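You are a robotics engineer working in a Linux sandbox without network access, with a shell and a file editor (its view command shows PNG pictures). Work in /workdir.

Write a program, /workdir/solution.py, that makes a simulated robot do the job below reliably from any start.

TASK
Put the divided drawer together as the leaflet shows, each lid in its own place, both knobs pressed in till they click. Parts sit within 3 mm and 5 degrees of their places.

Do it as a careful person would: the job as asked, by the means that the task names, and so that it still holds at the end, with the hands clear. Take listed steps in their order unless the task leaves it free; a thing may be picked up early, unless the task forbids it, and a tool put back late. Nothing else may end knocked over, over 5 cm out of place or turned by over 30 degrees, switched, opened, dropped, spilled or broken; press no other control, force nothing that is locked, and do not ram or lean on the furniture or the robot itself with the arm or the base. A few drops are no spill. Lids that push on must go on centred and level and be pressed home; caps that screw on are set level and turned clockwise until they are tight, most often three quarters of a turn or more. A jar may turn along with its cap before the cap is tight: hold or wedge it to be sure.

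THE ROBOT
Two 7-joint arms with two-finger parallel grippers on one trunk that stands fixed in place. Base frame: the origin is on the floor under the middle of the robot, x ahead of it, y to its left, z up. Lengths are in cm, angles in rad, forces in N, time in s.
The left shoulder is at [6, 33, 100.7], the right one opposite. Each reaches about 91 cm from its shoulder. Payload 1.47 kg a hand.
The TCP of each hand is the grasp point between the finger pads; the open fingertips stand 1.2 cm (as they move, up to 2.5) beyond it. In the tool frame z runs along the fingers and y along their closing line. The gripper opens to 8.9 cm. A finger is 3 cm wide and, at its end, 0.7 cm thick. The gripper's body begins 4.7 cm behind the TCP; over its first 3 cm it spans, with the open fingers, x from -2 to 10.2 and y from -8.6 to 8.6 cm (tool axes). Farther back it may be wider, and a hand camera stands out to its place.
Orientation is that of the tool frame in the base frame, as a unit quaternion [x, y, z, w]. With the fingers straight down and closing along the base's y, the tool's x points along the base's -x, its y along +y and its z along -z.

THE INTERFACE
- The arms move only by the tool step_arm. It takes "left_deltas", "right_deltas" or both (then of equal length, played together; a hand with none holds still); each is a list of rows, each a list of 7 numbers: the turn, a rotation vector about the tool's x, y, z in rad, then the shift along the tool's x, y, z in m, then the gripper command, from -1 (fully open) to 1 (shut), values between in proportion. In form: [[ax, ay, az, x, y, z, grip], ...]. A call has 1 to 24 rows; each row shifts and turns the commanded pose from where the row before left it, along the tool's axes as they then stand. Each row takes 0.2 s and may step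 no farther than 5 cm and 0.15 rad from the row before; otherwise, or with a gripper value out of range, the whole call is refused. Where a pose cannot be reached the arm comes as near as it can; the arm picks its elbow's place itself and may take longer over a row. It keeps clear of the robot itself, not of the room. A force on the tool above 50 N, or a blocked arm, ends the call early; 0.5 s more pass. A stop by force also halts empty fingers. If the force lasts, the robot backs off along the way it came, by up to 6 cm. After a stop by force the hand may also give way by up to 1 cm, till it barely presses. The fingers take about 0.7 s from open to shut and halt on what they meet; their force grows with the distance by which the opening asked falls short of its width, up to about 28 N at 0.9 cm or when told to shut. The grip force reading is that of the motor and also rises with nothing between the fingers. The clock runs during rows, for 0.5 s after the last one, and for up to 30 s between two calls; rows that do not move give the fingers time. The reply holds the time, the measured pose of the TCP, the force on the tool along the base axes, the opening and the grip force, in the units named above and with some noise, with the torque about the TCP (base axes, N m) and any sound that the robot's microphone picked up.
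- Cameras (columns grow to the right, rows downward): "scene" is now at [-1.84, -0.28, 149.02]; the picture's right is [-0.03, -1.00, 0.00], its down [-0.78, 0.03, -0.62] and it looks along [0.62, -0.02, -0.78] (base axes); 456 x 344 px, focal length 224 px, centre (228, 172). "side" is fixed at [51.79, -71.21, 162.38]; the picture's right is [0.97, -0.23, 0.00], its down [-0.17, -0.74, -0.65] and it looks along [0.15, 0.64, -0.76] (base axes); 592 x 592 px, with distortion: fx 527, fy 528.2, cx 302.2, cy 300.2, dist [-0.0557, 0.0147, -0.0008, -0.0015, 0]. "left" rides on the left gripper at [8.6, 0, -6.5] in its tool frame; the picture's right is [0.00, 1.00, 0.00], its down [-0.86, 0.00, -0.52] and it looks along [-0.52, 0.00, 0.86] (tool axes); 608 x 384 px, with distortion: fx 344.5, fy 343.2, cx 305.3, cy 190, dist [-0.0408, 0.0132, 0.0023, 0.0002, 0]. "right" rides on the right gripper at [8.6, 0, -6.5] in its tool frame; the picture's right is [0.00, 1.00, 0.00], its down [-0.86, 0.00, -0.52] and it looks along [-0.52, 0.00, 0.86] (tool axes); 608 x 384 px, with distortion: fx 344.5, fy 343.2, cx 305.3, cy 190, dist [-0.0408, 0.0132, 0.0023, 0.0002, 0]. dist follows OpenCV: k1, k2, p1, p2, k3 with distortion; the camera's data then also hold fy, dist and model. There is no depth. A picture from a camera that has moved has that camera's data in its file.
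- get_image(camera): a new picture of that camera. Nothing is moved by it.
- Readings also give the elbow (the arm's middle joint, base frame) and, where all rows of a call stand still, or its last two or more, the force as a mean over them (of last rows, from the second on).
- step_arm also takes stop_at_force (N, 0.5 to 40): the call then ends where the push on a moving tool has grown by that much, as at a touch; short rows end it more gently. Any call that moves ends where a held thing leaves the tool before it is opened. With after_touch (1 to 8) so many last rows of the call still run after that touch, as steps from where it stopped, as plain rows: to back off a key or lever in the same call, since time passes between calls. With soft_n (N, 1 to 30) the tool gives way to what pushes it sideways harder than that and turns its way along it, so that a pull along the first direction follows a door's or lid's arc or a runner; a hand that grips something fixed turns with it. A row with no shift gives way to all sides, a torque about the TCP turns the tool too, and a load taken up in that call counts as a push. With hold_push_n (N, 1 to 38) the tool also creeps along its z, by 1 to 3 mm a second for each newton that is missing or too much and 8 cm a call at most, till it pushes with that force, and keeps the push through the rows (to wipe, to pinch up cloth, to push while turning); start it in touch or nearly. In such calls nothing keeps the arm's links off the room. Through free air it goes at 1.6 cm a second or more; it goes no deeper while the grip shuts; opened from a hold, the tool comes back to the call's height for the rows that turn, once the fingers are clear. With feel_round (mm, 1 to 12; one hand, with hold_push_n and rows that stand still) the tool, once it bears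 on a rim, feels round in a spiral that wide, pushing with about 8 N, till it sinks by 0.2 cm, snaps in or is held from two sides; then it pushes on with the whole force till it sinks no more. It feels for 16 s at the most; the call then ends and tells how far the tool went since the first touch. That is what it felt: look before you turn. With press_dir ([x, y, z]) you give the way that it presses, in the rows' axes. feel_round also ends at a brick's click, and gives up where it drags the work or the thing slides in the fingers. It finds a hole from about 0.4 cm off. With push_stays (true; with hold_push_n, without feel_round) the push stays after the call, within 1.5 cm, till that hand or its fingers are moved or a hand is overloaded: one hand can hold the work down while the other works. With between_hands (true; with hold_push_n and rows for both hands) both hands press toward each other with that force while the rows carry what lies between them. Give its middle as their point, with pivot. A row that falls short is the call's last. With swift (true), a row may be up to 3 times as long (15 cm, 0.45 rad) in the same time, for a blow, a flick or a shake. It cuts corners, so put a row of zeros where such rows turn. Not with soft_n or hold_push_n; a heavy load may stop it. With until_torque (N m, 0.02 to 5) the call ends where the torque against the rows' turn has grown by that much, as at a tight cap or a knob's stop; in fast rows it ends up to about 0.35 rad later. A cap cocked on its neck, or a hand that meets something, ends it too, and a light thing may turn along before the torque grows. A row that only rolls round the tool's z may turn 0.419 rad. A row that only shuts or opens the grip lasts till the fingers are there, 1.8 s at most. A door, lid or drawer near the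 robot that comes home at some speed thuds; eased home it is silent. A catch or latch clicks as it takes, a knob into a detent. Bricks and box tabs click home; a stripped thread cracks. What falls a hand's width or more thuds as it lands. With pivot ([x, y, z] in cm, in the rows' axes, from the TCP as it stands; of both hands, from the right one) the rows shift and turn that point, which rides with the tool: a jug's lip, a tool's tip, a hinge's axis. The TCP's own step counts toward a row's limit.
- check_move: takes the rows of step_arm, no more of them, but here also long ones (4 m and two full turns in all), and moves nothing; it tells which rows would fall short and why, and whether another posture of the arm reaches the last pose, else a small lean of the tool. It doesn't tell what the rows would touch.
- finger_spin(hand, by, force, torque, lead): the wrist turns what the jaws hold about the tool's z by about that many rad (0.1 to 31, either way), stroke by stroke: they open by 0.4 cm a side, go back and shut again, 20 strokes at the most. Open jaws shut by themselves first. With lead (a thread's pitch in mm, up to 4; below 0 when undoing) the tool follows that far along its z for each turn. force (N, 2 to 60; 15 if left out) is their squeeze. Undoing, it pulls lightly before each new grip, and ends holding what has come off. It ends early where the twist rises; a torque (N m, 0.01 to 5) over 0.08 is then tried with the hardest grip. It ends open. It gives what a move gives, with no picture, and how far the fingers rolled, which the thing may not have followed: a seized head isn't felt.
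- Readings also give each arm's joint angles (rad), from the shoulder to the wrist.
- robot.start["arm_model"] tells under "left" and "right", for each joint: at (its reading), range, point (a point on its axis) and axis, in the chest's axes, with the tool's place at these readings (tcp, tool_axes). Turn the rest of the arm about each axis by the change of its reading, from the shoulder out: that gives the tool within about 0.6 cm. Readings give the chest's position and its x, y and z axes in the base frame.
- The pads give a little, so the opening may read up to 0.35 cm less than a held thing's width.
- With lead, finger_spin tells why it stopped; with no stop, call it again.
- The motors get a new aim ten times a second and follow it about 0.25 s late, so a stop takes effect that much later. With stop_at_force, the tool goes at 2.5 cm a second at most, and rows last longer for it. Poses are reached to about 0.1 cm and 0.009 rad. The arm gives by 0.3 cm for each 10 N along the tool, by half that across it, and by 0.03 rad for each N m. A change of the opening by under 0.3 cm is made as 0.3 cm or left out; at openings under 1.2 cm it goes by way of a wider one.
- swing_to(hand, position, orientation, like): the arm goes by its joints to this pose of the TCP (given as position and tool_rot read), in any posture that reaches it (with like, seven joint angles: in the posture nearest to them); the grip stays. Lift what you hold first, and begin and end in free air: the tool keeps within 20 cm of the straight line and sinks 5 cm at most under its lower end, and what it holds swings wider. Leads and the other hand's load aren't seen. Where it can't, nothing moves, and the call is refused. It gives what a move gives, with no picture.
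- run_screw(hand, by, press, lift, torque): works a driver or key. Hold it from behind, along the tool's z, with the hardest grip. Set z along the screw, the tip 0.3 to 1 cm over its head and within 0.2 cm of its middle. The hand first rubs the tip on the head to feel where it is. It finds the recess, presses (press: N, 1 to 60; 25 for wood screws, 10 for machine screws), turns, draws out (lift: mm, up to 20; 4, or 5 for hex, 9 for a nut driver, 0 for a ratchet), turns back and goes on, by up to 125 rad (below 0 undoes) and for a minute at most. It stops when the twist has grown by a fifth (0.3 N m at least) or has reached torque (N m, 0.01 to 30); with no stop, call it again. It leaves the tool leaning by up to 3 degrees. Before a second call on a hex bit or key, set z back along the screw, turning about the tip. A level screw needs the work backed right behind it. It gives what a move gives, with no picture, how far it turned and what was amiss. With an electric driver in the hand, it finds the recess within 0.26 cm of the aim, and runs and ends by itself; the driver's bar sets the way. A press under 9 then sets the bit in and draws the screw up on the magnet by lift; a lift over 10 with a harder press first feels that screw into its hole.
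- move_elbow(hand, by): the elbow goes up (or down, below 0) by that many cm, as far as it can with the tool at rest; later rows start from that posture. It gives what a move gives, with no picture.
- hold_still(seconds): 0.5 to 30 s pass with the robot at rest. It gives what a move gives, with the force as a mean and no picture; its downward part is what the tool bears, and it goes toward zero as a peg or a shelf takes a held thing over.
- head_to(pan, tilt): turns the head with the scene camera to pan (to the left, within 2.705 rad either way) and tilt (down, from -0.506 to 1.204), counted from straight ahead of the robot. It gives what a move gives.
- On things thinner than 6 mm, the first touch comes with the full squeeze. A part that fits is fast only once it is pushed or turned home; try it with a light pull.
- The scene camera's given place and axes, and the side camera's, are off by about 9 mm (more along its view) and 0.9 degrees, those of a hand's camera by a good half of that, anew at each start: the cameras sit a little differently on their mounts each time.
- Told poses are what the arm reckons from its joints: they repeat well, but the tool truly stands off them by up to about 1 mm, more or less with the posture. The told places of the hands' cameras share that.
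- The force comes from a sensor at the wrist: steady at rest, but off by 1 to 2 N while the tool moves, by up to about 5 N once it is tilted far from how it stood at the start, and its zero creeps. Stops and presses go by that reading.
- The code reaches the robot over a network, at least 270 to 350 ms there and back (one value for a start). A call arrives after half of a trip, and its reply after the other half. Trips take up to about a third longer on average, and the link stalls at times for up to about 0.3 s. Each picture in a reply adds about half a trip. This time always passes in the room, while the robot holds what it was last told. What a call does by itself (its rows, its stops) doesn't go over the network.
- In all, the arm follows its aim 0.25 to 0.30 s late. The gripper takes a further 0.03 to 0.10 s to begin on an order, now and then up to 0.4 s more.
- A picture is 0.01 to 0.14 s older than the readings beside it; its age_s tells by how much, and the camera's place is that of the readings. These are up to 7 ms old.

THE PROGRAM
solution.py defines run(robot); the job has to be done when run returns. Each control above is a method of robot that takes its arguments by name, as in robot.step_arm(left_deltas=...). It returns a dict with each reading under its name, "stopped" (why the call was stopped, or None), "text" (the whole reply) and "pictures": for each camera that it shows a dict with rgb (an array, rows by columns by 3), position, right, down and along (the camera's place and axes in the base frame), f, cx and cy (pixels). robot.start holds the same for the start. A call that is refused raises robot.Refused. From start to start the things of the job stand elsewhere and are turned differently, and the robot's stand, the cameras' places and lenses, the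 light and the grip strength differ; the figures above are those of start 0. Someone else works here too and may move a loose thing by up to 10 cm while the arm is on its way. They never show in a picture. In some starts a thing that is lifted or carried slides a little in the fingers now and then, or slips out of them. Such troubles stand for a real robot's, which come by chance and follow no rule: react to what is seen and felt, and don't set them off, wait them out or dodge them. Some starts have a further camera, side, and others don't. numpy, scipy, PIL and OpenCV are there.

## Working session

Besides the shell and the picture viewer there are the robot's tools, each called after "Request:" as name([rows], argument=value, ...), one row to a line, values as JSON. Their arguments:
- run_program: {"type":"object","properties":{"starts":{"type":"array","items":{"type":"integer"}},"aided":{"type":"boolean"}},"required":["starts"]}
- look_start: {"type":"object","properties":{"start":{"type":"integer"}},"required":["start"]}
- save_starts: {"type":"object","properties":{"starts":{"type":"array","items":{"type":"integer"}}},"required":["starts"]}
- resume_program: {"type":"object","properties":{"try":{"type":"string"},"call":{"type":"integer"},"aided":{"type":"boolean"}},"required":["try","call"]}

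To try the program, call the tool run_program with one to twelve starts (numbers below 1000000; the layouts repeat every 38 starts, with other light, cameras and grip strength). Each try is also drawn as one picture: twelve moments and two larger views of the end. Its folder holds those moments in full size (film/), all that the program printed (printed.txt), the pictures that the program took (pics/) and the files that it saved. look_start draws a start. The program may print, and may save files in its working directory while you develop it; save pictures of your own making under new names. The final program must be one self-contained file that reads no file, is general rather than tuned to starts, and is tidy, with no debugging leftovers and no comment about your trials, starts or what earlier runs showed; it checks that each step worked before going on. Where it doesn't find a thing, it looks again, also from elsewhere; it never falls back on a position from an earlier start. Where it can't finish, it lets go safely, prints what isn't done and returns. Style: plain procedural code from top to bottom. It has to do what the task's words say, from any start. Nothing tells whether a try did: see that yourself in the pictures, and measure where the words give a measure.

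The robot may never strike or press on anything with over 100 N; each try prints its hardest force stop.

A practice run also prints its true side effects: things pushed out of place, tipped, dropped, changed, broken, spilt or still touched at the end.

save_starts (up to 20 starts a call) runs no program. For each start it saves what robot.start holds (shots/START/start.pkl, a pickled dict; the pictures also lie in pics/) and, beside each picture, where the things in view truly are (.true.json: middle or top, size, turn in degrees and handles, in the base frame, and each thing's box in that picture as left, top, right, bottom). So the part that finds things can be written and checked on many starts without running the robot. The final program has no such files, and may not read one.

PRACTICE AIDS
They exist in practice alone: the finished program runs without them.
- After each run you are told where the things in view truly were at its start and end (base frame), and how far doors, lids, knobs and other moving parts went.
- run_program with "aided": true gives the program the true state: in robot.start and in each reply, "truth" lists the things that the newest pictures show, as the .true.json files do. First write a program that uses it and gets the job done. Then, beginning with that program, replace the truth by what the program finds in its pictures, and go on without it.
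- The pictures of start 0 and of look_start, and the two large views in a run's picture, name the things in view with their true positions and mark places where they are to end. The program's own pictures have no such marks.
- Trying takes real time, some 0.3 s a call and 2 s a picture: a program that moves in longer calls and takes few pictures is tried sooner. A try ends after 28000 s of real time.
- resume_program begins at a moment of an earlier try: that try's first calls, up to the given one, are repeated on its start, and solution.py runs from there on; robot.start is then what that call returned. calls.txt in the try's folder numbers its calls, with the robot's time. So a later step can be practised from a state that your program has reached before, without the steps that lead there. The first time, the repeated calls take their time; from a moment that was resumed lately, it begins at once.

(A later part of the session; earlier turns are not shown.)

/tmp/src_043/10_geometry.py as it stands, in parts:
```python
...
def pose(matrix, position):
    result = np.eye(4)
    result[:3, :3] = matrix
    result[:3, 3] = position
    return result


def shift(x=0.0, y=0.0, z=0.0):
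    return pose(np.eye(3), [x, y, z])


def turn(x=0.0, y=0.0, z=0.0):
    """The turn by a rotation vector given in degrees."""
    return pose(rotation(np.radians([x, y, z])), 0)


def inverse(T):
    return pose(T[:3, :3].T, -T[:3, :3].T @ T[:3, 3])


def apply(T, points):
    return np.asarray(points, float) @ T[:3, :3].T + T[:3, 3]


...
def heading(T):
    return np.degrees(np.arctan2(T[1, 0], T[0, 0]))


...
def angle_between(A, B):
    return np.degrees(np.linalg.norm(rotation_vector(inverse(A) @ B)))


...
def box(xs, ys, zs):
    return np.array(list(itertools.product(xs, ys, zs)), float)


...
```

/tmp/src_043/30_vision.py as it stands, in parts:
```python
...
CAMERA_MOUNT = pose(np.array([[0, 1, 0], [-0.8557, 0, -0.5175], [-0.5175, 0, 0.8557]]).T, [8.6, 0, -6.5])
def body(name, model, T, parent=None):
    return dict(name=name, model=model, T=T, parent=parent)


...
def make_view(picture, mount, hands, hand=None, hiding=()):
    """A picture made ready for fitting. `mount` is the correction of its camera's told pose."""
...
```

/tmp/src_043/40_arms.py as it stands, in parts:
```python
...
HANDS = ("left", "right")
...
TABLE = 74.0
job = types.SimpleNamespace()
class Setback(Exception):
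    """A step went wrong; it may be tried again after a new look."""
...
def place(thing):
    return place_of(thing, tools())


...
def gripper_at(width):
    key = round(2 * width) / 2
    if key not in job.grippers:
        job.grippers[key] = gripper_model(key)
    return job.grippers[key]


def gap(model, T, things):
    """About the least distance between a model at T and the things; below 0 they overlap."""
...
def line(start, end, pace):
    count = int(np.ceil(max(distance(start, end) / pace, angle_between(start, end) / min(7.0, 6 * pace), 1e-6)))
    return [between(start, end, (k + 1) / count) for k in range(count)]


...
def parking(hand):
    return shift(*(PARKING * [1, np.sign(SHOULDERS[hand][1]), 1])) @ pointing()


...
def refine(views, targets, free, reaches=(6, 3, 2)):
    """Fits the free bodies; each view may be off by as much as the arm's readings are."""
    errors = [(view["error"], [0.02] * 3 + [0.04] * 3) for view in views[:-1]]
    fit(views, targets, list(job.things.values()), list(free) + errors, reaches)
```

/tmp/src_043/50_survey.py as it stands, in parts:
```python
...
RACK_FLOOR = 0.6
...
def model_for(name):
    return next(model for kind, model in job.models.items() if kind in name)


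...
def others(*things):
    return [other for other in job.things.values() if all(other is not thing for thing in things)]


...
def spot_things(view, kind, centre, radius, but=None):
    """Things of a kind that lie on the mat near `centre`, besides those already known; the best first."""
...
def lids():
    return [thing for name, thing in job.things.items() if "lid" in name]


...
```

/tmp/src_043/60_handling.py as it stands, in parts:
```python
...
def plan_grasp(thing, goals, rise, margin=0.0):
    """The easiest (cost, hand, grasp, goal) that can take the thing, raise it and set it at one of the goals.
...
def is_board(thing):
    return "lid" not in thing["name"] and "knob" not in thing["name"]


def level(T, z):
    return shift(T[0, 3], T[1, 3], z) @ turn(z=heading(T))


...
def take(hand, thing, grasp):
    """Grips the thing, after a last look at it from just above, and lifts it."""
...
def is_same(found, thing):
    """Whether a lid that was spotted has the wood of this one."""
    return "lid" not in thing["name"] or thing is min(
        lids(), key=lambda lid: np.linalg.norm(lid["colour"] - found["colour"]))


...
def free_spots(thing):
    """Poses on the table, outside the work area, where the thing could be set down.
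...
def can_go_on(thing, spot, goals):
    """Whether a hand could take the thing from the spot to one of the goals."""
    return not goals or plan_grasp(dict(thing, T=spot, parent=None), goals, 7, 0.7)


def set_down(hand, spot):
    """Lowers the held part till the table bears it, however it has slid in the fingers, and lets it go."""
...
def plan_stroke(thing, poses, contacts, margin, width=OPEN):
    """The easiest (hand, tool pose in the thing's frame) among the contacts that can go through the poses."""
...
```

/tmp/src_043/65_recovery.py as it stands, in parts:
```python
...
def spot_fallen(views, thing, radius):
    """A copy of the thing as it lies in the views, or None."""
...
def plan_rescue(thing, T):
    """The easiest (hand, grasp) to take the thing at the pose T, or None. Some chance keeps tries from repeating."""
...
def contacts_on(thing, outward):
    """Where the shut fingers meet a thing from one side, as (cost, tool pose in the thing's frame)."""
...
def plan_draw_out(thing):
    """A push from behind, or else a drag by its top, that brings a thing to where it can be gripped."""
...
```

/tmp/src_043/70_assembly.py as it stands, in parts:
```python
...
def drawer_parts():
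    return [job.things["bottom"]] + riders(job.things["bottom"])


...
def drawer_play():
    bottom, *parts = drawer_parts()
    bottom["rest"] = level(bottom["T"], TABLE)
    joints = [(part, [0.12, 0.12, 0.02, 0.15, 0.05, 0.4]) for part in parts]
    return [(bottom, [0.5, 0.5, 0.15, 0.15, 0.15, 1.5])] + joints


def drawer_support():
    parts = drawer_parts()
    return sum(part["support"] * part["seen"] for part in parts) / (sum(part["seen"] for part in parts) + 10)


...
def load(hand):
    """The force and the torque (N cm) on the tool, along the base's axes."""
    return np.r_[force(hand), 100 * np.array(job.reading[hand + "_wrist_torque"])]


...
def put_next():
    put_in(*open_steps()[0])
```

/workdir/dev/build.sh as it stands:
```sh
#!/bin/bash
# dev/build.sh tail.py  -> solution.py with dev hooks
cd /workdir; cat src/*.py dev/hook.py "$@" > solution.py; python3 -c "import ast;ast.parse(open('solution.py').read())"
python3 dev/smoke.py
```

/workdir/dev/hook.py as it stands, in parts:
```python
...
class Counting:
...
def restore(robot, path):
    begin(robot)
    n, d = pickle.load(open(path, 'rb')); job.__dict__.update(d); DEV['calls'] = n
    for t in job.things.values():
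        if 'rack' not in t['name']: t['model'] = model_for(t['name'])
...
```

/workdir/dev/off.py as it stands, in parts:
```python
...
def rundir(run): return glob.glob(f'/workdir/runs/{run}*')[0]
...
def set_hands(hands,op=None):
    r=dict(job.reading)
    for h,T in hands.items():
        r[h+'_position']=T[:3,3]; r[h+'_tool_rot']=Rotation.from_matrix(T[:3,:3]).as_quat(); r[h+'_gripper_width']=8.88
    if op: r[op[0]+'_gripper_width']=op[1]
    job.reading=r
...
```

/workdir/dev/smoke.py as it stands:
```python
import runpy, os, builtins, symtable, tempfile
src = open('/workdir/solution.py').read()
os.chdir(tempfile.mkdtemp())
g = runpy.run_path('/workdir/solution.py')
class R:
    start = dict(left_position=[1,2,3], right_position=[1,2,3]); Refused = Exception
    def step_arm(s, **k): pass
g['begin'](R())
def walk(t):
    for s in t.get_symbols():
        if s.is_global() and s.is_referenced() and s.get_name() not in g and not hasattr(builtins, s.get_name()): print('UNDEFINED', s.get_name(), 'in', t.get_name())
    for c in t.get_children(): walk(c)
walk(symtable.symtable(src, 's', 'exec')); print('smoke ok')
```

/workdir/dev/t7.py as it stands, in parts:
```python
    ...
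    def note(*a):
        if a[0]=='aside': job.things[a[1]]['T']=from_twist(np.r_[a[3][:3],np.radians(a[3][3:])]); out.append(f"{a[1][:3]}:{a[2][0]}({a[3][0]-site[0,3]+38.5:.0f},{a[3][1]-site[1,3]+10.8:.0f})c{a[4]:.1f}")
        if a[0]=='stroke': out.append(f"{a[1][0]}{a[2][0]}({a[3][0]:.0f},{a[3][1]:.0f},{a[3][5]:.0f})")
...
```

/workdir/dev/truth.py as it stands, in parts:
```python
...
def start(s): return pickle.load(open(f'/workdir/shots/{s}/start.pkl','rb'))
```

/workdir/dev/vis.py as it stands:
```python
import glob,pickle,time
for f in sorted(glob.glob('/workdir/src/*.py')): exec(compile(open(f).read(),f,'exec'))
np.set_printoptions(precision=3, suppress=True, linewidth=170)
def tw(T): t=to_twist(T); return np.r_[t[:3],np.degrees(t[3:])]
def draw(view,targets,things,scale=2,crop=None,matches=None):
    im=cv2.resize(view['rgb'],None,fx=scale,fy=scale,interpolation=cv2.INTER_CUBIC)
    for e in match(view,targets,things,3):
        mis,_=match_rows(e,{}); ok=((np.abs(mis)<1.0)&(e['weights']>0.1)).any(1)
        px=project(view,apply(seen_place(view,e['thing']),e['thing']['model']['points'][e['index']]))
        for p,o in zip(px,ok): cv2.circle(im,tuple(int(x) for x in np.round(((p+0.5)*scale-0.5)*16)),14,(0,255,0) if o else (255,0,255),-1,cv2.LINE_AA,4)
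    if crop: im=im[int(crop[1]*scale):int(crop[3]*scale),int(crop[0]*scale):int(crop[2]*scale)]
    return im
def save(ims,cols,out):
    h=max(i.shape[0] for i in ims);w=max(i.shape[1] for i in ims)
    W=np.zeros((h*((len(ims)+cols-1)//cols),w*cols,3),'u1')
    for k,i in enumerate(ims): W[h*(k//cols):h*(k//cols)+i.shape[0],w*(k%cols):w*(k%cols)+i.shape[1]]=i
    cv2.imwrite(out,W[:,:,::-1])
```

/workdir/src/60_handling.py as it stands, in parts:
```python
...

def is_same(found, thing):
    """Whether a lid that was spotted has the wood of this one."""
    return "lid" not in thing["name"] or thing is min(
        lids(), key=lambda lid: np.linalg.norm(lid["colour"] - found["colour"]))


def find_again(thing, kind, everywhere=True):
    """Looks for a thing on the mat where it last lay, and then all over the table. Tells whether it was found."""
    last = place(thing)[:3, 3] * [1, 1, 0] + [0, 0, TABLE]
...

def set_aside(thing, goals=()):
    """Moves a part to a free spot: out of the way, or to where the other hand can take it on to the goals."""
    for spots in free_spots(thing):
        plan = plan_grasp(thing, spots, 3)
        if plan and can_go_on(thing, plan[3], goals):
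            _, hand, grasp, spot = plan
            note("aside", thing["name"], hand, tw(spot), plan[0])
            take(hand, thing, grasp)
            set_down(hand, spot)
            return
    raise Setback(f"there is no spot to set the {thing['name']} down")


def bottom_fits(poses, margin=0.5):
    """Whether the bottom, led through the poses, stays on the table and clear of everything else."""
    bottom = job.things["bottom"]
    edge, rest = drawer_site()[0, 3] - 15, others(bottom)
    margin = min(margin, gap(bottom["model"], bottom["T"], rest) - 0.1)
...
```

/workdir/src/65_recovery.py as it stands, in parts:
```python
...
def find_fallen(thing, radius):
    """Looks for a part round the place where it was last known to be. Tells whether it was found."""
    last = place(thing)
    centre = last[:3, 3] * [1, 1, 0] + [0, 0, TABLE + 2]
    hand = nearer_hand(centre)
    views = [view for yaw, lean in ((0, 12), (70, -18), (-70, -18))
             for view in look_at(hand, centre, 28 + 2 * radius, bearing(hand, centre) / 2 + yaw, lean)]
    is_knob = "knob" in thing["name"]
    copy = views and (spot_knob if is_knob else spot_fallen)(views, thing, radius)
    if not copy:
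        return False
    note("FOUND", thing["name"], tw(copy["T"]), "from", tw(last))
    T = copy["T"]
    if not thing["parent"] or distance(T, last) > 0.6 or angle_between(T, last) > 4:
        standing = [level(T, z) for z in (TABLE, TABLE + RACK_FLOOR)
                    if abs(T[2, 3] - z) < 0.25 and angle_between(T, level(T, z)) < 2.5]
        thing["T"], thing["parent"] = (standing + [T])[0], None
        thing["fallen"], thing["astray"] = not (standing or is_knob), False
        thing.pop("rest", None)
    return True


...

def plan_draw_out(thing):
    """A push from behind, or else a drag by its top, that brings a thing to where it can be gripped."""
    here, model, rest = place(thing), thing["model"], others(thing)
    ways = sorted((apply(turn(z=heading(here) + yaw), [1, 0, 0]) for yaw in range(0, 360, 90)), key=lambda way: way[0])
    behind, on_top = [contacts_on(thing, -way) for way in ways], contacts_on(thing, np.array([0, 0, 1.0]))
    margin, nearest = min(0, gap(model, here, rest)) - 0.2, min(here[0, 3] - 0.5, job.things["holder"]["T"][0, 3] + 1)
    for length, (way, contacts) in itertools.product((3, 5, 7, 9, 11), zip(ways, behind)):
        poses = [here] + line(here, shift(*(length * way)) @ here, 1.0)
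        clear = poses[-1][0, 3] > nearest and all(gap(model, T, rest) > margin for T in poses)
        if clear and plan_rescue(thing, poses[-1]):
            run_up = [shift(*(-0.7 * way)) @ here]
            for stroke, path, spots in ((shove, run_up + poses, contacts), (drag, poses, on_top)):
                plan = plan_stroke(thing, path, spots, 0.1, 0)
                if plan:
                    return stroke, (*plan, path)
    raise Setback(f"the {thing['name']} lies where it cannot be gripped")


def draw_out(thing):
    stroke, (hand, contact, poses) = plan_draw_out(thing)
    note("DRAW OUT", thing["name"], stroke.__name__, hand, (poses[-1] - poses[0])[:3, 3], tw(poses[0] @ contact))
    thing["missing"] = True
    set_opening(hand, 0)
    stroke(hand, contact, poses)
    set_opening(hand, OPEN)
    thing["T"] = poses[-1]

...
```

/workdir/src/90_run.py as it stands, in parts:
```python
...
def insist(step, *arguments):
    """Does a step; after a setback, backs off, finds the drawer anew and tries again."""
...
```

```bash
cd /workdir; grep -H "SETBACK\|FOUND\|STAND\|DRAW\|HAND\|PUT DOWN\|SLID\|SHOVED" runs/044_*/log.txt | cut -c6-170; cat runs/043_start455/pics/209_left.json; sed -n '160,186p' runs/043_start455/calls.txt; cat dev/off.py; for d in runs/043_*; do echo $d $(grep -c swing_to $d/calls.txt); done
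```

```text
044_start455/log.txt:[215] SLID front [-0.022 -0.001 -0.992  0.     0.016  0.032]
044_start455/log.txt:[313] SLID long divider 2 [ 0.002  0.011 -0.811 -0.004 -0.155 -0.03 ]
044_start455/log.txt:[487] SLID short divider 3 [-0.004 -0.047 -2.159 -0.005 -0.004 -0.069]
044_start456/log.txt:[346] SLID long divider 2 [ 0.02   0.005 -0.495 -0.002 -0.184 -0.127]
044_start456/log.txt:[379] SETBACK the short divider 1 is not where it was
044_start456/log.txt:[394] FOUND short divider 1 [ 75.019 -20.963  74.715   0.107  -0.087   0.034] from [ 75.047 -20.963  74.621   0.025  -0.043   0.006]
044_start456/log.txt:[412] SLID short divider 1 [-0.046  0.003 -0.237 -0.     0.008  0.044]
044_start456/log.txt:[467] SLID short divider 2 [-0.01  -0.007 -0.88   0.     0.079 -0.026]
044_start462/log.txt:[270] SLID front [-0.003 -0.016 -0.384  0.007 -0.24   0.058]
044_start462/log.txt:[292] SETBACK the left arm was stopped: stopped in row 5 (left hand): the held thing left the tool; the commanded pose is now the measured one
044_start462/log.txt:[303] FOUND long divider 1 [67.087 33.154 74.624  0.603  0.068 -0.056] from [67.063 32.483 84.825  0.012 -0.03  -6.881]
{"position": [54.64, 34.16, 111.08], "right": [0.0123, -0.9999, 0.0002], "down": [-0.9787, -0.0122, -0.2048], "along": [0.2048, 0.0023, -0.9788], "f": 344.5, "cx": 305.3, "cy": 190.0, "fy": 343.2, "dist": [-0.0408, 0.0132, 0.0023, 0.0002, 0], "model": "radial", "age_s": 0.084}160 392.3 s step_arm
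161 394.5 s step_arm
162 396.0 s step_arm
163 397.2 s step_arm
164 397.5 s get_image
165 399.9 s step_arm
166 401.8 s step_arm
167 403.8 s step_arm
168 406.9 s step_arm
169 407.9 s swing_to
170 409.6 s step_arm
171 412.6 s step_arm
172 412.9 s get_image
173 416.9 s step_arm
174 417.2 s get_image
175 423.1 s step_arm
176 424.1 s step_arm
177 424.4 s get_image
178 433.7 s step_arm
179 437.1 s step_arm
180 440.4 s step_arm
181 441.9 s step_arm
182 444.1 s step_arm
183 445.6 s step_arm
184 447.4 s step_arm
185 450.6 s step_arm
186 450.9 s get_image
import sys,glob,json,pickle,time
from PIL import Image
exec(open('/workdir/dev/vis.py').read())
exec(open('/workdir/dev/hook.py').read().replace("pickle.dump(dict(hand","(dict(hand"))
DEV['out']=sys.stdout
class R_: start={}; Refused=Exception
begin(R_())
def rundir(run): return glob.glob(f'/workdir/runs/{run}*')[0]
def views_in(run): return sorted(int(f.split('view')[-1][:-4]) for f in glob.glob(rundir(run)+'/view*.pkl'))
def set_hands(hands,op=None):
    r=dict(job.reading)
    for h,T in hands.items():
        r[h+'_position']=T[:3,3]; r[h+'_tool_rot']=Rotation.from_matrix(T[:3,:3]).as_quat(); r[h+'_gripper_width']=8.88
    if op: r[op[0]+'_gripper_width']=op[1]
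    job.reading=r
def load_view(run,n,state=False):
    d=pickle.load(open(rundir(run)+f'/view{n:03d}.pkl','rb')); h=d['hand']
    f=[g[:-5] for g in sorted(glob.glob(rundir(run)+f'/pics/*_{h}.json')) if np.abs(np.array(json.load(open(g))['position'])-d['told'][:3,3]).max()<1e-3]
    f=f[min(len(f)-1,sum(1 for m in views_in(run) if m<n and len(f)>1 and np.abs(pickle.load(open(rundir(run)+f'/view{m:03d}.pkl','rb'))['told'][:3,3]-d['told'][:3,3]).max()<1e-3))]
    pic=json.load(open(f+'.json')); pic['rgb']=np.array(Image.open(f+'.png').convert('RGB'))
    set_hands(d['hands'],(h,d['opening']))
    if state:
        job.things={}; job.mounts[h]['T']=d['mount']
        for name,(T,p) in d['things'].items():
            m=None
            if 'rack' in name:
                half,slots=RACKS[name.split()[0]]; m=rack_model([(y,thickness(model_for(k))) for k,y,_ in slots],half)
            add(name,T,p,m)
        for t in job.things.values():
            if t['parent'] and t['parent'] not in HANDS: t['parent']=job.things[t['parent']]
    v=make_view(pic,job.mounts[h],d['hands'],h,[body('fingers',gripper_at(d['opening'])['fingers'],np.eye(4),h)])
    v['hands']=d['hands']
    if state and 'error' in d: v['error']['T']=d['error']
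    return v
def overlay(run,ns,cols=2,scale=1.2,out='/workdir/v/a.png'):
    ims=[]
    for n in ns:
        v=load_view(run,n,True); T=list(job.things.values()); im=draw(v,T,T,scale); cv2.putText(im,str(n),(4,16),0,.6,(255,255,0),2); ims.append(im)
    save(ims,cols,out)
runs/043_start455 19
runs/043_start456 26
runs/043_start457 26
runs/043_start458 26
runs/043_start459 24
runs/043_start460 25
runs/043_start461 29
runs/043_start462 28
runs/043_start463 24
runs/043_start464 29
runs/043_start465 28
runs/043_start466 26
```

```bash
cd /workdir; cat >> dev/off.py <<'E'
def load_ck(run,ck):
    n,d=pickle.load(open(rundir(run)+f'/ck_{ck}.pkl','rb')); job.__dict__.update(d)
    for t in job.things.values():
        if 'rack' not in t['name']: t['model']=model_for(t['name'])
    job.reading=dict(job.reading,time_s=500.0); set_hands({h:parking(h) for h in HANDS}); job.busy=None
def raw_view(run,n,op=8.88):
    f=glob.glob(rundir(run)+f'/pics/{n:03d}_*.json')[0][:-5]; h=f.split('_')[-1]
    pic=json.load(open(f+'.json')); pic['rgb']=np.array(Image.open(f+'.png').convert('RGB'))
    hands={k:parking(k) for k in HANDS}
    v=make_view(pic,job.mounts[h],hands,h,[body('fingers',gripper_at(op)['fingers'],np.eye(4),h)])
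    hands[h]=v['told']@inverse(CAMERA_MOUNT)
    return v
E
cat dev/vis.py | head -30; cat > dev/t20.py <<'E'
exec(open('/workdir/dev/off.py').read())
load_ck('044_start455','s1')
B=job.things['back']; last=place(B); B['T'],B['parent'],B['missing']=shift(z=6)@last,None,True
for ns in ((209,211,214),(314,316,319)):
    vs=[raw_view('043_start455',n) for n in ns]
    c=spot_fallen(vs,B,4); print('FOUND',tw(c['T']))
    B['T']=c['T']; B['fallen']=True
    print(plan_rescue(B,B['T']))
    stroke,(hand,contact,poses)=plan_draw_out(B); print(stroke.__name__,hand,tw(poses[0]@contact),(poses[-1]-poses[0])[:3,3], gap(gripper_at(0),poses[0]@contact,[B]),gap(gripper_at(0),poses[0]@contact,others(B)))
pickle.dump(B['T'],open('/tmp/b455.pkl','wb'))
print(apply(B['T'],box((-13,13),(-.55,.55),(0,6)))); print(tw(place(job.things['front'])))
E
python3 dev/t20.py
```

```text
import glob,pickle,time
for f in sorted(glob.glob('/workdir/src/*.py')): exec(compile(open(f).read(),f,'exec'))
np.set_printoptions(precision=3, suppress=True, linewidth=170)
def tw(T): t=to_twist(T); return np.r_[t[:3],np.degrees(t[3:])]
def draw(view,targets,things,scale=2,crop=None,matches=None):
    im=cv2.resize(view['rgb'],None,fx=scale,fy=scale,interpolation=cv2.INTER_CUBIC)
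    for e in match(view,targets,things,3):
        mis,_=match_rows(e,{}); ok=((np.abs(mis)<1.0)&(e['weights']>0.1)).any(1)
        px=project(view,apply(seen_place(view,e['thing']),e['thing']['model']['points'][e['index']]))
        for p,o in zip(px,ok): cv2.circle(im,tuple(int(x) for x in np.round(((p+0.5)*scale-0.5)*16)),14,(0,255,0) if o else (255,0,255),-1,cv2.LINE_AA,4)
    if crop: im=im[int(crop[1]*scale):int(crop[3]*scale),int(crop[0]*scale):int(crop[2]*scale)]
    return im
def save(ims,cols,out):
    h=max(i.shape[0] for i in ims);w=max(i.shape[1] for i in ims)
    W=np.zeros((h*((len(ims)+cols-1)//cols),w*cols,3),'u1')
    for k,i in enumerate(ims): W[h*(k//cols):h*(k//cols)+i.shape[0],w*(k%cols):w*(k%cols)+i.shape[1]]=i
    cv2.imwrite(out,W[:,:,::-1])
[0]   fallen? 0.621 0.891 1062 -0.059 [ 62.049  38.696  76.108   0.225  28.274 177.54 ]
[0]   fallen? 0.539 0.617 969 -0.084 [ 61.414  38.7    76.086  -0.212  28.345 177.389]
[0]   fallen? 0.382 0.309 909 -0.411 [ 61.376  38.847  75.647   0.326  13.371 179.404]
[0]   fallen? 0.621 0.89 1061 -0.06 [ 62.049  38.696  76.106   0.226  28.28  177.54 ]
[0]   fallen? 0.622 0.891 1061 -0.06 [ 62.048  38.696  76.105   0.243  28.271 177.542]
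[0]   fallen? 0.531 0.633 998 -0.076 [ 62.672  38.692  76.098   0.823  28.295 177.719]
[0]   fallen? 0.189 0.197 651 -0.319 [ 62.211  37.101  73.639   0.006   3.191 179.638]
[0]   fallen? 0.188 0.201 646 -0.324 [ 62.203  37.108  73.67    0.004   2.943 179.638]
[0]   fallen? 0.097 0.188 1130 2.683 [ 62.326  36.965  80.488   0.792  -0.602 179.854]
FOUND [ 62.048  38.696  76.105   0.243  28.271 177.542]
None
drag left [ 62.058  39.628  84.548 180.      0.      0.   ] [-0.013 -3.     0.   ] 0.1249939215193896 0.6746099657535537
[0]   fallen? 0.613 0.886 970 -0.025 [ 62.163  38.212  76.146   0.082  34.525 176.543]
[0]   fallen? 0.613 0.887 970 -0.027 [ 62.164  38.212  76.145   0.066  34.527 176.54 ]
[0]   fallen? 0.523 0.631 951 -0.061 [ 61.515  38.209  76.137  -0.285  34.552 176.435]
[0]   fallen? 0.613 0.887 971 -0.029 [ 62.164  38.212  76.143   0.058  34.526 176.539]
[0]   fallen? 0.532 0.647 960 -0.06 [  62.797   38.209   76.136   -0.582  -34.52  -176.617]
[0]   fallen? 0.613 0.886 970 -0.024 [ 62.163  38.212  76.147   0.078  34.521 176.543]
[0]   fallen? 0.201 0.259 587 -0.304 [ 62.147  38.877  74.111   0.359  -7.483 179.76 ]
[0]   fallen? 0.202 0.269 640 -0.308 [ 62.088  38.89   74.089   0.594  -7.743 179.742]
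[0]   fallen? 0.61 0.887 970 -0.024 [ 62.163  38.212  76.146   0.081  34.516 176.544]
FOUND [ 62.164  38.212  76.143   0.058  34.526 176.539]
None
drag left [ 62.167  39.342  84.404 180.      0.      0.   ] [-0.006 -3.     0.   ] 0.06951552335928479 0.9608762815958983
[[75.165 38.694 75.933]
 [75.171 40.954 81.491]
 [75.163 37.675 76.347]
 [75.169 39.935 81.905]
 [49.165 38.749 75.939]
 [49.171 41.009 81.497]
 [49.163 37.73  76.354]
 [49.169 39.99  81.912]]
[61.995 41.951 74.558 -0.025  0.065  0.055]
```

```bash
cd /workdir; ls runs/043_start456/pics/*.png | tail -60 | xargs -n1 basename | sed 's/.png//;s/_left/l/;s/_right/r/' | tr '\n' ' '; echo; ls runs/043_start462/pics/*.png | xargs -n1 basename | sed 's/.png//;s/_left/l/;s/_right/r/' | sort -n | tail -330 | head -130| tr '\n' ' '; cat > dev/sheet.py <<'E'
import sys,glob,cv2,numpy as np
run,cols,scale=sys.argv[1],int(sys.argv[2]),float(sys.argv[3]); ims=[]
for n in sys.argv[4:]:
    f=glob.glob(f'/workdir/runs/{run}/pics/{int(n):03d}_*.png')[0]; im=cv2.resize(cv2.imread(f),None,fx=scale,fy=scale,interpolation=cv2.INTER_AREA); cv2.putText(im,n+f[-9:-4],(4,14),0,.5,(0,255,255),2); ims.append(im)
ims+=[ims[0]*0]*(-len(ims)%cols)
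cv2.imwrite('/workdir/v/a.png',np.vstack([np.hstack(ims[i:i+cols]) for i in range(0,len(ims),cols)]))
E
```

```text
188l 191l 193l 195l 203l 208r 215r 218r 220r 222r 230r 235l 242l 245l 247l 249l 251l 270l 281l 286l 293l 296l 298l 300l 302l 330l 348l 354l 360l 363l 365l 367l 370l 392l 398l 404l 407l 409l 411l 413l 435l 442r 448r 451r 453r 455r 457r 501r 507r 513r 522l 524l 526l 528l 535l 541l 548l 555l 562l 568l 
171l 174l 176l 179l 186l 192r 198r 201r 204r 206r 213r 219l 225l 229l 231l 233l 235l 265l 270l 277l 280l 282l 284l 286l 321l 328l 334l 337l 339l 341l 344l 351l 369l 375l 382l 385l 387l 389l 391l 413l 419r 426r 429r 431r 433r 435r 437r 480r 486r 492r 495r 497r 499r 501r 544r 550r 556r 559r 561r 563r 565r 608r 614r 620r 623r 625r 627r 629r 671r 678r 684r 687r 690r 692r 697r 703r 709r 718r 720r 722r 724r 728r 734r 744r 746r 748r 751r 755r 761r 770r 772r 774r 778r 782r 788r 797r 799r 801r 804r 808r 814r 824r 826r 828r 830r 834r 844r 846r 848r 851r 856r 862r 871r 873r 875r 878r 882r 888r 898r 900r 902r 904r 908r 914r 923r 925r 927r 930r 934r 941r 
```

```bash
cd /workdir; python3 dev/sheet.py 043_start456 4 0.55 513 522 524 526 528 535 541 548 555 562 568; cp v/a.png v/b.png; python3 dev/sheet.py 043_start462 4 0.55 703 709 718 720 722 724 728 734 744 746 748 751 755 761 770 772
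```

```text
(no output)
```

View /workdir/v/b.png

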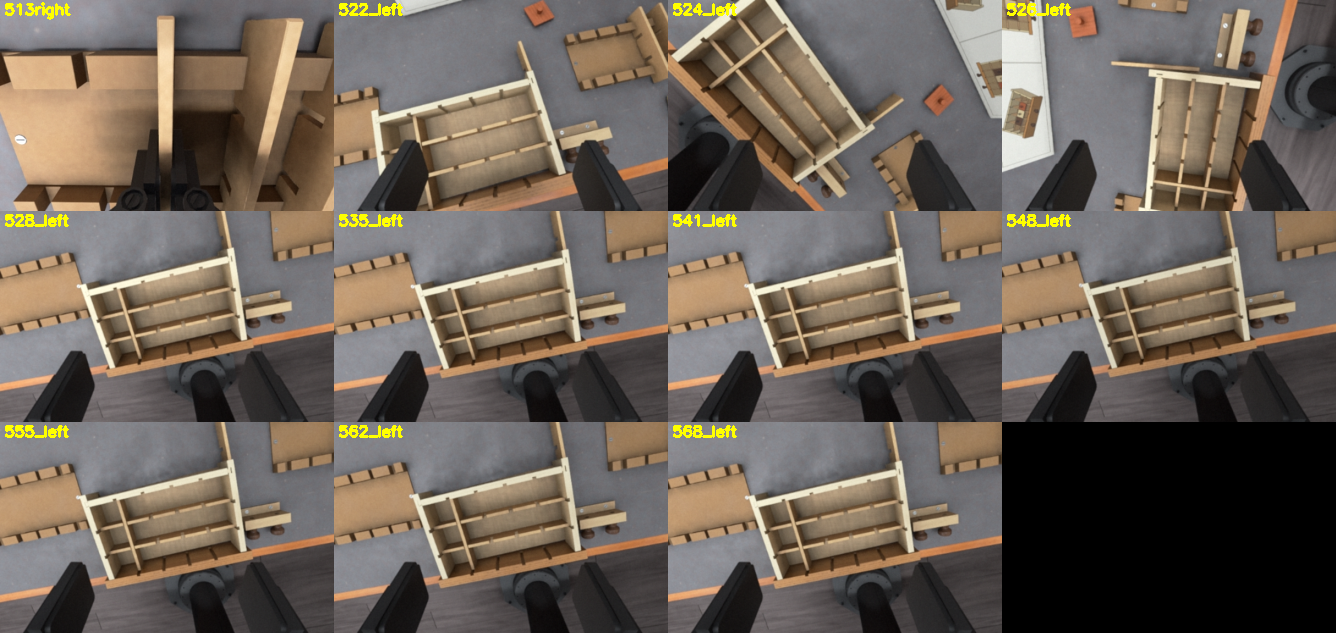

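View /workdir/v/a.png

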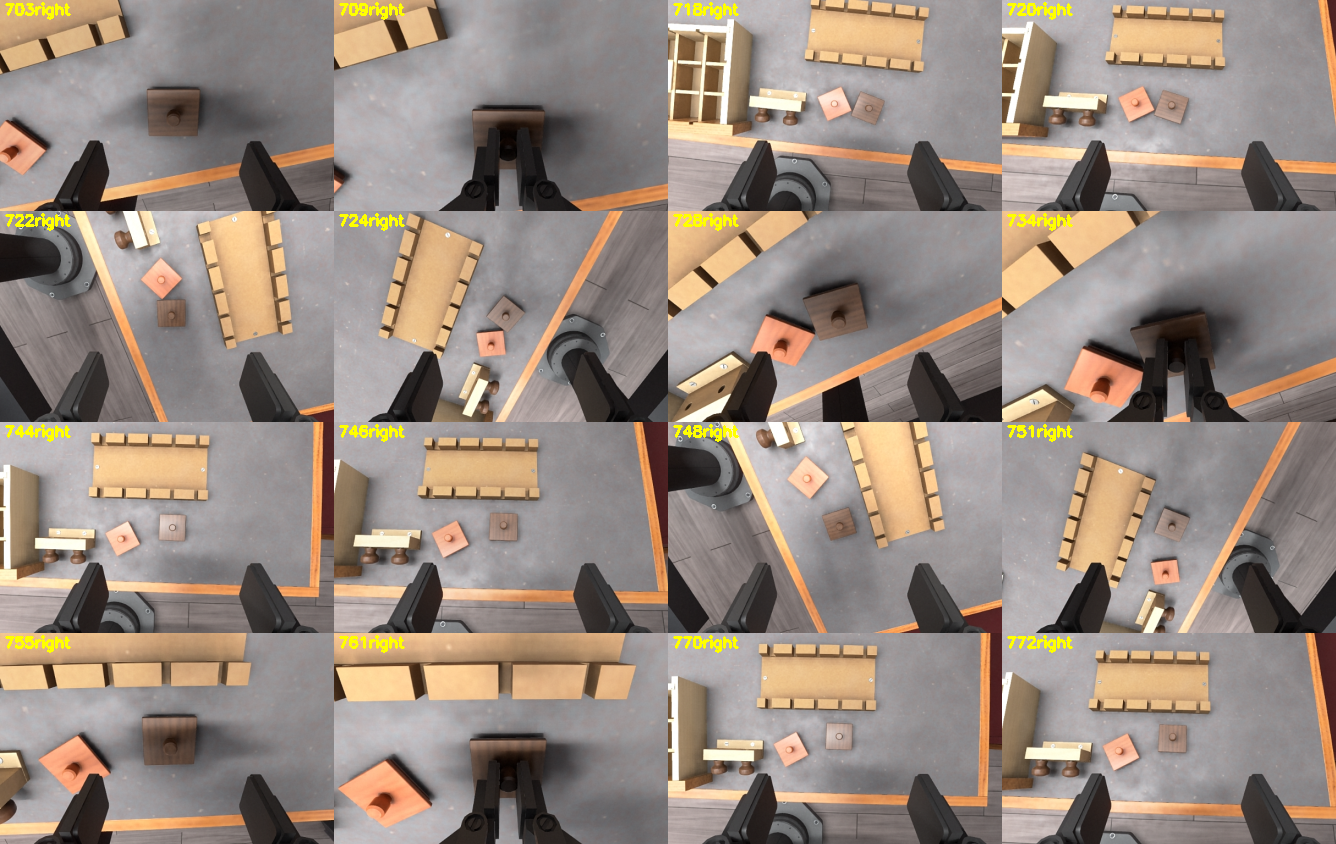

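```bash
cd /workdir; cat > dev/t20.py <<'E'
exec(open('/workdir/dev/off.py').read())
load_ck('044_start462','s10')
B=job.things['walnut lid']; B['missing']=True
for n0,ns in ((718,(720,722,724)),(744,(746,748,751)),(770,(772,774,778))):
    v=raw_view('043_start462',n0)
    f=[o for o in spot_things(v,'lid',np.array([57,-28,74.]),18,B) if is_same(o,B)]
    B['T']=f[0]['T']
    vs=[raw_view('043_start462',n) for n in ns]
    c=spot_fallen(vs,B,2); print('FOUND',tw(c['T']),angle_between(c['T'],level(c['T'],74)))
E
python3 dev/t20.py
```

```text
[0] spot lid 1.0 [ 55.851 -27.289  73.996   0.005  -0.006  74.745] 0.91 57 139 139
[0]   fallen? 0.831 0.827 196 0.056 [ 55.841 -27.255  73.896   1.574   8.756 164.277]
[0]   fallen? 0.819 0.862 196 0.046 [ 55.842 -27.224  73.905  -0.789   5.521  74.399]
[0]   fallen? 0.817 0.851 195 0.049 [ 55.843 -27.217  73.938   0.05    5.768  74.433]
[0]   fallen? 0.821 0.837 196 0.054 [ 55.841 -27.221  73.938  -0.092   5.717  74.493]
[0]   fallen? 0.816 0.852 196 0.051 [ 55.842 -27.225  73.908  -0.706   5.466  74.479]
FOUND [ 55.842 -27.224  73.905  -0.789   5.521  74.399] 5.193896436274239
[0] spot lid 0.99 [ 58.332 -30.381  73.995  -0.001  -0.     -0.07 ] 0.84 45 114 114Traceback (most recent call last):
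  File "/workdir/dev/t20.py", line 7, in <module>
    B['T']=f[0]['T']
           ~^^^
IndexError: list index out of range
```

```bash
cd /workdir; cat > dev/t20.py <<'E'
exec(open('/workdir/dev/off.py').read())
load_ck('044_start462','s10')
B=job.things['walnut lid']; B['missing']=True
print([(l['name'],l['colour'],l['parent'] and l['parent']['name']) for l in lids()])
for n0 in (718,744,770,720,722,724,746,748,751):
    v=raw_view('043_start462',n0)
    print(n0,[(o['colour'],is_same(o,B)) for o in spot_things(v,'lid',np.array([57,-28,74.]),18,B)])
E
python3 dev/t20.py | grep -v "spot lid"; grep -h colours runs/0{32,37,40,44}_*/log.txt | head -40
```

```text
[('walnut lid', array([0.461, 0.775]), None), ('maple lid', array([-0.136,  1.591]), 'bottom'), ('cherry lid', array([0.579, 1.201]), None)]
718 [(array([0.424, 0.889]), True)]
744 [(array([0.304, 1.049]), False)]
770 [(array([0.31 , 1.042]), True)]
720 [(array([0.405, 0.861]), True)]
722 [(array([0.481, 0.739]), True)]
724 [(array([0.322, 0.93 ]), True)]
746 [(array([0.385, 0.871]), True)]
748 [(array([0.522, 0.77 ]), True)]
751 [(array([0.325, 0.962]), True)]
[59] colours [-0.026  2.   ] [0.529 0.734] [1.243 0.975]
[51] colours [0.255 2.028] [1.566 0.984] [0.496 0.731]
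[53] colours [0.089 1.908] [0.547 0.765] [1.476 0.987]
[56] colours [-0.186  1.561] [0.985 1.042] [0.251 0.51 ]
[54] colours [0.098 1.857] [0.56 0.73] [1.592 1.021]
[52] colours [0.512 0.765] [-0.136  1.978] [1.297 0.944]
[49] colours [-0.324  1.881] [1.658 0.982] [0.375 0.847]
[58] colours [1.18  1.115] [0.526 0.757] [0.145 1.855]
[53] colours [0.125 1.808] [0.514 0.758] [1.281 1.033]
[52] colours [-0.262  1.689] [0.528 0.763] [1.289 1.09 ]
[53] colours [1.415 0.946] [-0.148  1.784] [0.464 0.764]
[54] colours [1.212 1.128] [0.158 1.836] [0.445 0.833]
[52] colours [-0.033  1.853] [0.52  0.734] [1.473 0.971]
[50] colours [1.602 1.   ] [0.071 1.878] [0.503 0.756]
[59] colours [-0.007  1.978] [0.532 0.767] [1.384 1.009]
[55] colours [-0.244  1.787] [0.705 1.137] [0.344 0.763]
[57] colours [-0.097  1.924] [1.456 1.03 ] [0.401 0.892]
[59] colours [0.    1.735] [0.496 0.742] [1.248 1.015]
[56] colours [1.641 0.996] [-0.025  1.614] [0.436 0.846]
[50] colours [1.63 1.  ] [0.037 1.896] [0.369 0.966]
[52] colours [1.294 1.113] [-0.256  1.769] [0.521 0.752]
[57] colours [-0.236  1.78 ] [0.388 0.777] [1.393 1.034]
[58] colours [0.565 0.748] [1.219 1.039] [0.063 1.91 ]
[52] colours [0.029 1.911] [1.56  0.992] [0.38  0.864]
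[54] colours [-0.116  1.964] [1.313 0.982] [0.492 0.758]
[51] colours [1.218 1.072] [0.05  1.904] [0.538 0.735]
[55] colours [1.098 1.179] [0.43 0.76] [-0.092  1.924]
[49] colours [-0.032  1.574] [0.498 0.757] [1.11  0.939]
[56] colours [-0.272  1.642] [1.677 1.011] [0.484 0.767]
[49] colours [1.604 0.991] [0.068 1.955] [0.382 0.802]
[54] colours [-0.017  1.935] [0.359 0.857] [1.23  1.017]
[59] colours [1.688 0.978] [0.062 1.936] [0.341 0.912]
[56] colours [-0.149  1.785] [0.402 0.778] [1.04  1.017]
[54] colours [1.646 0.98 ] [0.352 0.764] [0.117 1.978]
[52] colours [1.198 1.131] [0.036 1.872] [0.444 0.815]
[52] colours [0.043 1.885] [0.507 0.734] [1.427 0.978]
[56] colours [-0.136  1.591] [0.579 1.201] [0.461 0.775]
```

```bash
cd /workdir; cat > dev/rep.py <<'E'
import glob,re
def rep(a,b):
    hits=[f for f in glob.glob('/workdir/src/*.py') if a in open(f).read()]
    assert len(hits)==1 and open(hits[0]).read().count(a)==1,(a,hits)
    s=open(hits[0]).read(); open(hits[0],'w').write(s.replace(a,b))
def func(name,new):
    hits=[f for f in glob.glob('/workdir/src/*.py') if f'\ndef {name}(' in open(f).read()]; assert len(hits)==1,(name,hits)
    s=open(hits[0]).read(); i=s.index(f'\ndef {name}(')+1; j=s.find('\n\n\n',i); j=len(s.rstrip()) if j<0 else j
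    open(hits[0],'w').write(s[:i]+new.strip('\n')+s[j:])
E
python3 - <<'E'
exec(open('/workdir/dev/rep.py').read())
func('is_same','''
def is_same(found, thing):
    """Whether a lid that was spotted may have the wood of this one."""
    if "lid" not in thing["name"]:
        return True
    unlike = {lid["name"]: np.linalg.norm(lid["colour"] - found["colour"]) for lid in lids()}
    return unlike[thing["name"]] < min(unlike.values()) + 0.25
''')
rep('''        standing = [level(T, z) for z in (TABLE, TABLE + RACK_FLOOR)
                    if abs(T[2, 3] - z) < 0.25 and angle_between(T, level(T, z)) < 2.5]
''','''        may_lean = is_knob or is_board(thing) and gap(thing["model"], T, others(thing)) < 0.4
        standing = [level(T, z) for z in (TABLE, TABLE + RACK_FLOOR)
                    if abs(T[2, 3] - z) < 0.3 and angle_between(T, level(T, z)) < (2.5 if may_lean else 12)]
''')
func('plan_draw_out','''
def plan_draw_out(thing):
    """A push from behind, or else a drag by its top, that brings a thing to where it can be gripped.

    A board that does not lie flat goes most surely along its length. What was tried before comes last.
    """
    here, model, rest, tried = place(thing), thing["model"], others(thing), thing.setdefault("tried", [])
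    propped = is_board(thing) and np.abs(here[2, :3]).max() < 0.99
    margin = min(0, gap(model, here, rest)) - 0.2
    nearest, options = min(here[0, 3] - 0.5, job.things["holder"]["T"][0, 3] + 1), []
    for yaw, stroke in itertools.product(range(0, 360, 90), (shove, drag)):
        way = apply(turn(z=heading(here) + yaw), [1, 0, 0])
        contacts = contacts_on(thing, -way if stroke is shove else np.array([0, 0, 1.0]))
        cost = 0.5 * way[0] + 3 * (stroke is drag) + 8 * (propped and yaw % 180 > 0)
        cost += 4 * sum(old is stroke and old_way @ way > 0.7 for old, old_way in tried)
        options += [(cost + length, length, way, stroke, contacts) for length in (3, 5, 7, 9, 11)]
    for _, length, way, stroke, contacts in sorted(options, key=lambda option: option[0]):
        poses = [here] + line(here, shift(*(length * way)) @ here, 1.0)
        if poses[-1][0, 3] > nearest and all(gap(model, T, rest) > margin for T in poses):
            poses = [shift(*(-0.7 * way)) @ here] * (stroke is shove) + poses
            plan = plan_stroke(thing, poses, contacts, 0.1, 0)
            if plan and plan_rescue(thing, poses[-1]):
                tried.append((stroke, way))
                return stroke, (*plan, poses)
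    raise Setback(f"the {thing['name']} lies where it cannot be gripped")
''')
func('set_aside','''
def set_aside(thing, goals=()):
    """Moves a part to a free spot: out of the way, or to where the other hand can take it on to the goals.

    If it cannot be gripped in the usual way, it is dealt with as if it had fallen.
    """
    for spots in free_spots(thing) if plan_grasp(thing, [place(thing)], 3) else []:
        plan = plan_grasp(thing, spots, 3)
        if plan and can_go_on(thing, plan[3], goals):
            _, hand, grasp, spot = plan
            note("aside", thing["name"], hand, tw(spot), plan[0])
            take(hand, thing, grasp)
            set_down(hand, spot)
            return
    thing["fallen"] = True
    raise Setback(f"the {thing['name']} cannot be set aside")
''')
E
cat > dev/t20.py <<'E'
exec(open('/workdir/dev/off.py').read())
def what(B):
    t0=time.time(); p=plan_rescue(B,place(B))
    if p: print('rescue',p[0],tw(p[1]),tw(place(B)@p[1]))
    for _ in range(3):
        try: stroke,(hand,contact,poses)=plan_draw_out(B)
        except Setback as e: print(e); break
        p=plan_rescue(B,poses[-1]); print(stroke.__name__,hand,tw(poses[0]@contact),(poses[-1]-poses[0])[:3,3],'then',p[0],tw(p[1]),round(time.time()-t0))
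load_ck('044_start455','s1')
B=job.things['back']; B['T'],B['parent'],B['fallen']=pickle.load(open('/tmp/b455.pkl','rb')),None,True
what(B)
load_ck('044_start456','s6')
print([p['name'] for p in drawer_parts()])
v=raw_view('043_start456',528); job.things['bottom']['T']=shift(63.7,9.4,74)@turn(z=2.5); refine([v],drawer_parts(),drawer_play(),(9,6,4,3,2)); print(drawer_support())
B=job.things['short divider 2']; B['T'],B['parent'],B['missing']=shift(70,-2,84),None,True
c=spot_fallen([raw_view('043_start456',n) for n in (522,524,526)],B,4); B['T']=level(c['T'],74); print(tw(c['T']),gap(B['model'],B['T'],others(B)))
print(plan_grasp(B,[place(B)],3)); what(B)
E
python3 dev/t20.py | grep -v "fallen?"
```

```text
shove left [ 77.826  39.307  81.641 178.46   -0.     23.495] [-5.7    0.012  0.   ] then left [ 11.9    -0.      6.889   0.    180.      0.   ] 2
shove left [ 46.681  39.375  81.348 180.      0.      0.   ] [ 7.7   -0.016  0.   ] then left [ -11.256   -0.       5.404   -0.    -165.      -0.   ] 5
drag left [ 62.167  39.342  84.404 180.      0.      0.   ] [-5.     0.011  0.   ] then left [ 11.9    -0.      6.889   0.    180.      0.   ] 7
['bottom', 'left side', 'long divider 1', 'long divider 2', 'back', 'front', 'right side', 'short divider 1']
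0.7601177336276674
[72.937 -4.416 74.035 -0.017 -0.476  3.861] 0.047986382034013675
None
rescue right [  4.274   0.      3.383 178.46   -0.     23.495] [  77.201   -4.128   77.383 -177.861   -5.996  -23.416]
the short divider 2 lies where it cannot be gripped
```

```bash
cd /workdir; sed -n '452,480p' runs/043_start456/calls.txt | tr '\n' ';'; echo; python3 - <<'E'
import glob
for run,pic in (('043_start456',513),('043_start462',709)):
    ns=sorted(int(f.split('/')[-1].split('_')[0]) for f in glob.glob(f'/workdir/runs/{run}/pics/*.png') if not f.split('/')[-1].startswith('000'))
    L=[l.strip() for l in open(f'/workdir/runs/{run}/calls.txt')]
    gi=[i for i,l in enumerate(L) if 'get_image' in l]
    i=gi[ns.index(pic)]; print(run,len(gi),len(ns),L[i:i+10])
E
```

```text
452 1017.7 s step_arm;453 1020.8 s step_arm;454 1021.1 s get_image;455 1023.0 s step_arm;456 1024.2 s step_arm;457 1026.5 s step_arm;458 1028.0 s step_arm;459 1029.2 s step_arm;460 1029.5 s get_image;461 1032.0 s step_arm;462 1035.5 s step_arm;463 1037.5 s step_arm;464 1042.2 s step_arm;465 1043.5 s swing_to;466 1045.2 s step_arm;467 1049.5 s step_arm;468 1049.8 s get_image;469 1053.8 s step_arm;470 1054.2 s get_image;471 1059.8 s step_arm;472 1060.2 s get_image;473 1068.7 s step_arm;474 1069.1 s get_image;475 1100.9 s step_arm;476 1104.8 s step_arm;477 1106.4 s swing_to;478 1107.5 s step_arm;479 1111.8 s step_arm;480 1112.1 s get_image;
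043_start456 93 93 ['460 1029.5 s get_image', '461 1032.0 s step_arm', '462 1035.5 s step_arm', '463 1037.5 s step_arm', '464 1042.2 s step_arm', '465 1043.5 s swing_to', '466 1045.2 s step_arm', '467 1049.5 s step_arm', '468 1049.8 s get_image', '469 1053.8 s step_arm']
043_start462 361 361 ['649 1366.0 s get_image', '650 1369.3 s step_arm', '651 1371.7 s step_arm', '652 1374.6 s step_arm', '653 1378.3 s step_arm', '654 1379.6 s swing_to', '655 1381.3 s step_arm', '656 1384.8 s step_arm', '657 1385.1 s get_image', '658 1387.8 s step_arm']
```

```bash
cd /workdir; cat > dev/r14.py <<'E'
# resume a try of the clean program with the state of a dev try on the same start
CASES = [(409.6, '044_start455', 's1', 'back', (62.1, 37.0, 80.5), 0), (1045.2, '044_start456', 's6', 'short divider 2', (70, -4, 84), 0),
         (1381.3, '044_start462', 's10', 'walnut lid', (56, -28, 84), 0)]
def run(robot):
    _, folder, ck, name, xyz, _ = min(CASES, key=lambda c: abs(c[0] - robot.start['time_s']))
    restore(Counting(robot), f'/workdir/runs/{folder}/ck_{ck}.pkl')
    job.grips = {h: -1.0 for h in HANDS}; job.busy = None
    t = job.things[name]; t['T'], t['parent'], t['missing'] = pose(place(t)[:3, :3], xyz), None, True
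    once = [1]
    def step():
        if once: once.pop(); raise Setback('resumed')
        put_next()
    try:
        insist(step)
    except Setback as e:
        note('GAVE UP', e)
E
dev/build.sh dev/r14.py
```

```text
UNDEFINED k in top
smoke ok
```

Request:
resume_program(try="043_start455", call=170)

```text
start 455: the program ran to its end; ended at 730 s after 133 calls; force stops 0; side effects: none; picture: runs/045_start455/film.png
truly, at the start (base frame, cm): drawer bottom middle [57.5, 3.3, 74.5], turned -56.0 degrees; left drawer side middle [62.7, 23.5, 78.1], turned -90.0 degrees; right drawer side middle [65.7, -21.5, 78.1], turned -90.0 degrees; drawer back middle [62.0, 37.0, 77.6], turned 0.0 degrees; oak drawer front middle [62.0, 42.0, 78.1], turned 0.0 degrees; long divider middle [62.0, 32.5, 76.6], turned 0.0 degrees; long divider middle [62.0, 28.0, 76.6], turned 0.0 degrees; short divider middle [65.0, -26.0, 76.6], turned 0.0 degrees; short divider middle [65.0, -30.5, 76.6], turned 0.0 degrees; short divider middle [65.0, -35.0, 76.6], turned 0.0 degrees; short divider middle [65.0, -39.5, 76.6], turned 0.0 degrees; walnut lid middle [48.9, -32.6, 75.3], turned -111.0 degrees; maple lid middle [49.2, -42.1, 75.3], turned -127.0 degrees; cherry lid middle [49.0, -24.5, 75.3], turned -85.0 degrees; walnut knob middle [48.1, -12.9, 76.9], turned -90.0 degrees; walnut knob middle [48.1, -18.1, 76.9], turned -90.0 degrees
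truly, at the end (base frame, cm): drawer bottom middle [53.5, 5.3, 74.5], turned -88.0 degrees; left drawer side middle [53.1, 18.6, 77.5], turned -88.0 degrees; right drawer side middle [53.7, -8.0, 77.5], turned -88.0 degrees; drawer back middle [60.8, 5.6, 78.0], turned -89.0 degrees; oak drawer front middle [62.0, 42.0, 78.1], turned 0.0 degrees; long divider middle [62.0, 32.5, 76.6], turned 0.0 degrees; long divider middle [62.0, 28.0, 76.6], turned 0.0 degrees; short divider middle [65.0, -26.0, 76.6], turned 0.0 degrees; short divider middle [65.0, -30.5, 76.6], turned 0.0 degrees; short divider middle [65.0, -35.0, 76.6], turned 0.0 degrees; short divider middle [65.0, -39.5, 76.6], turned 0.0 degrees; walnut lid middle [48.9, -32.6, 75.3], turned -111.0 degrees; maple lid middle [49.2, -42.1, 75.3], turned -127.0 degrees; cherry lid middle [49.0, -24.5, 75.3], turned -85.0 degrees; walnut knob middle [48.1, -12.9, 76.9], turned -90.0 degrees; walnut knob middle [48.1, -18.1, 76.9], turned -90.0 degrees
```

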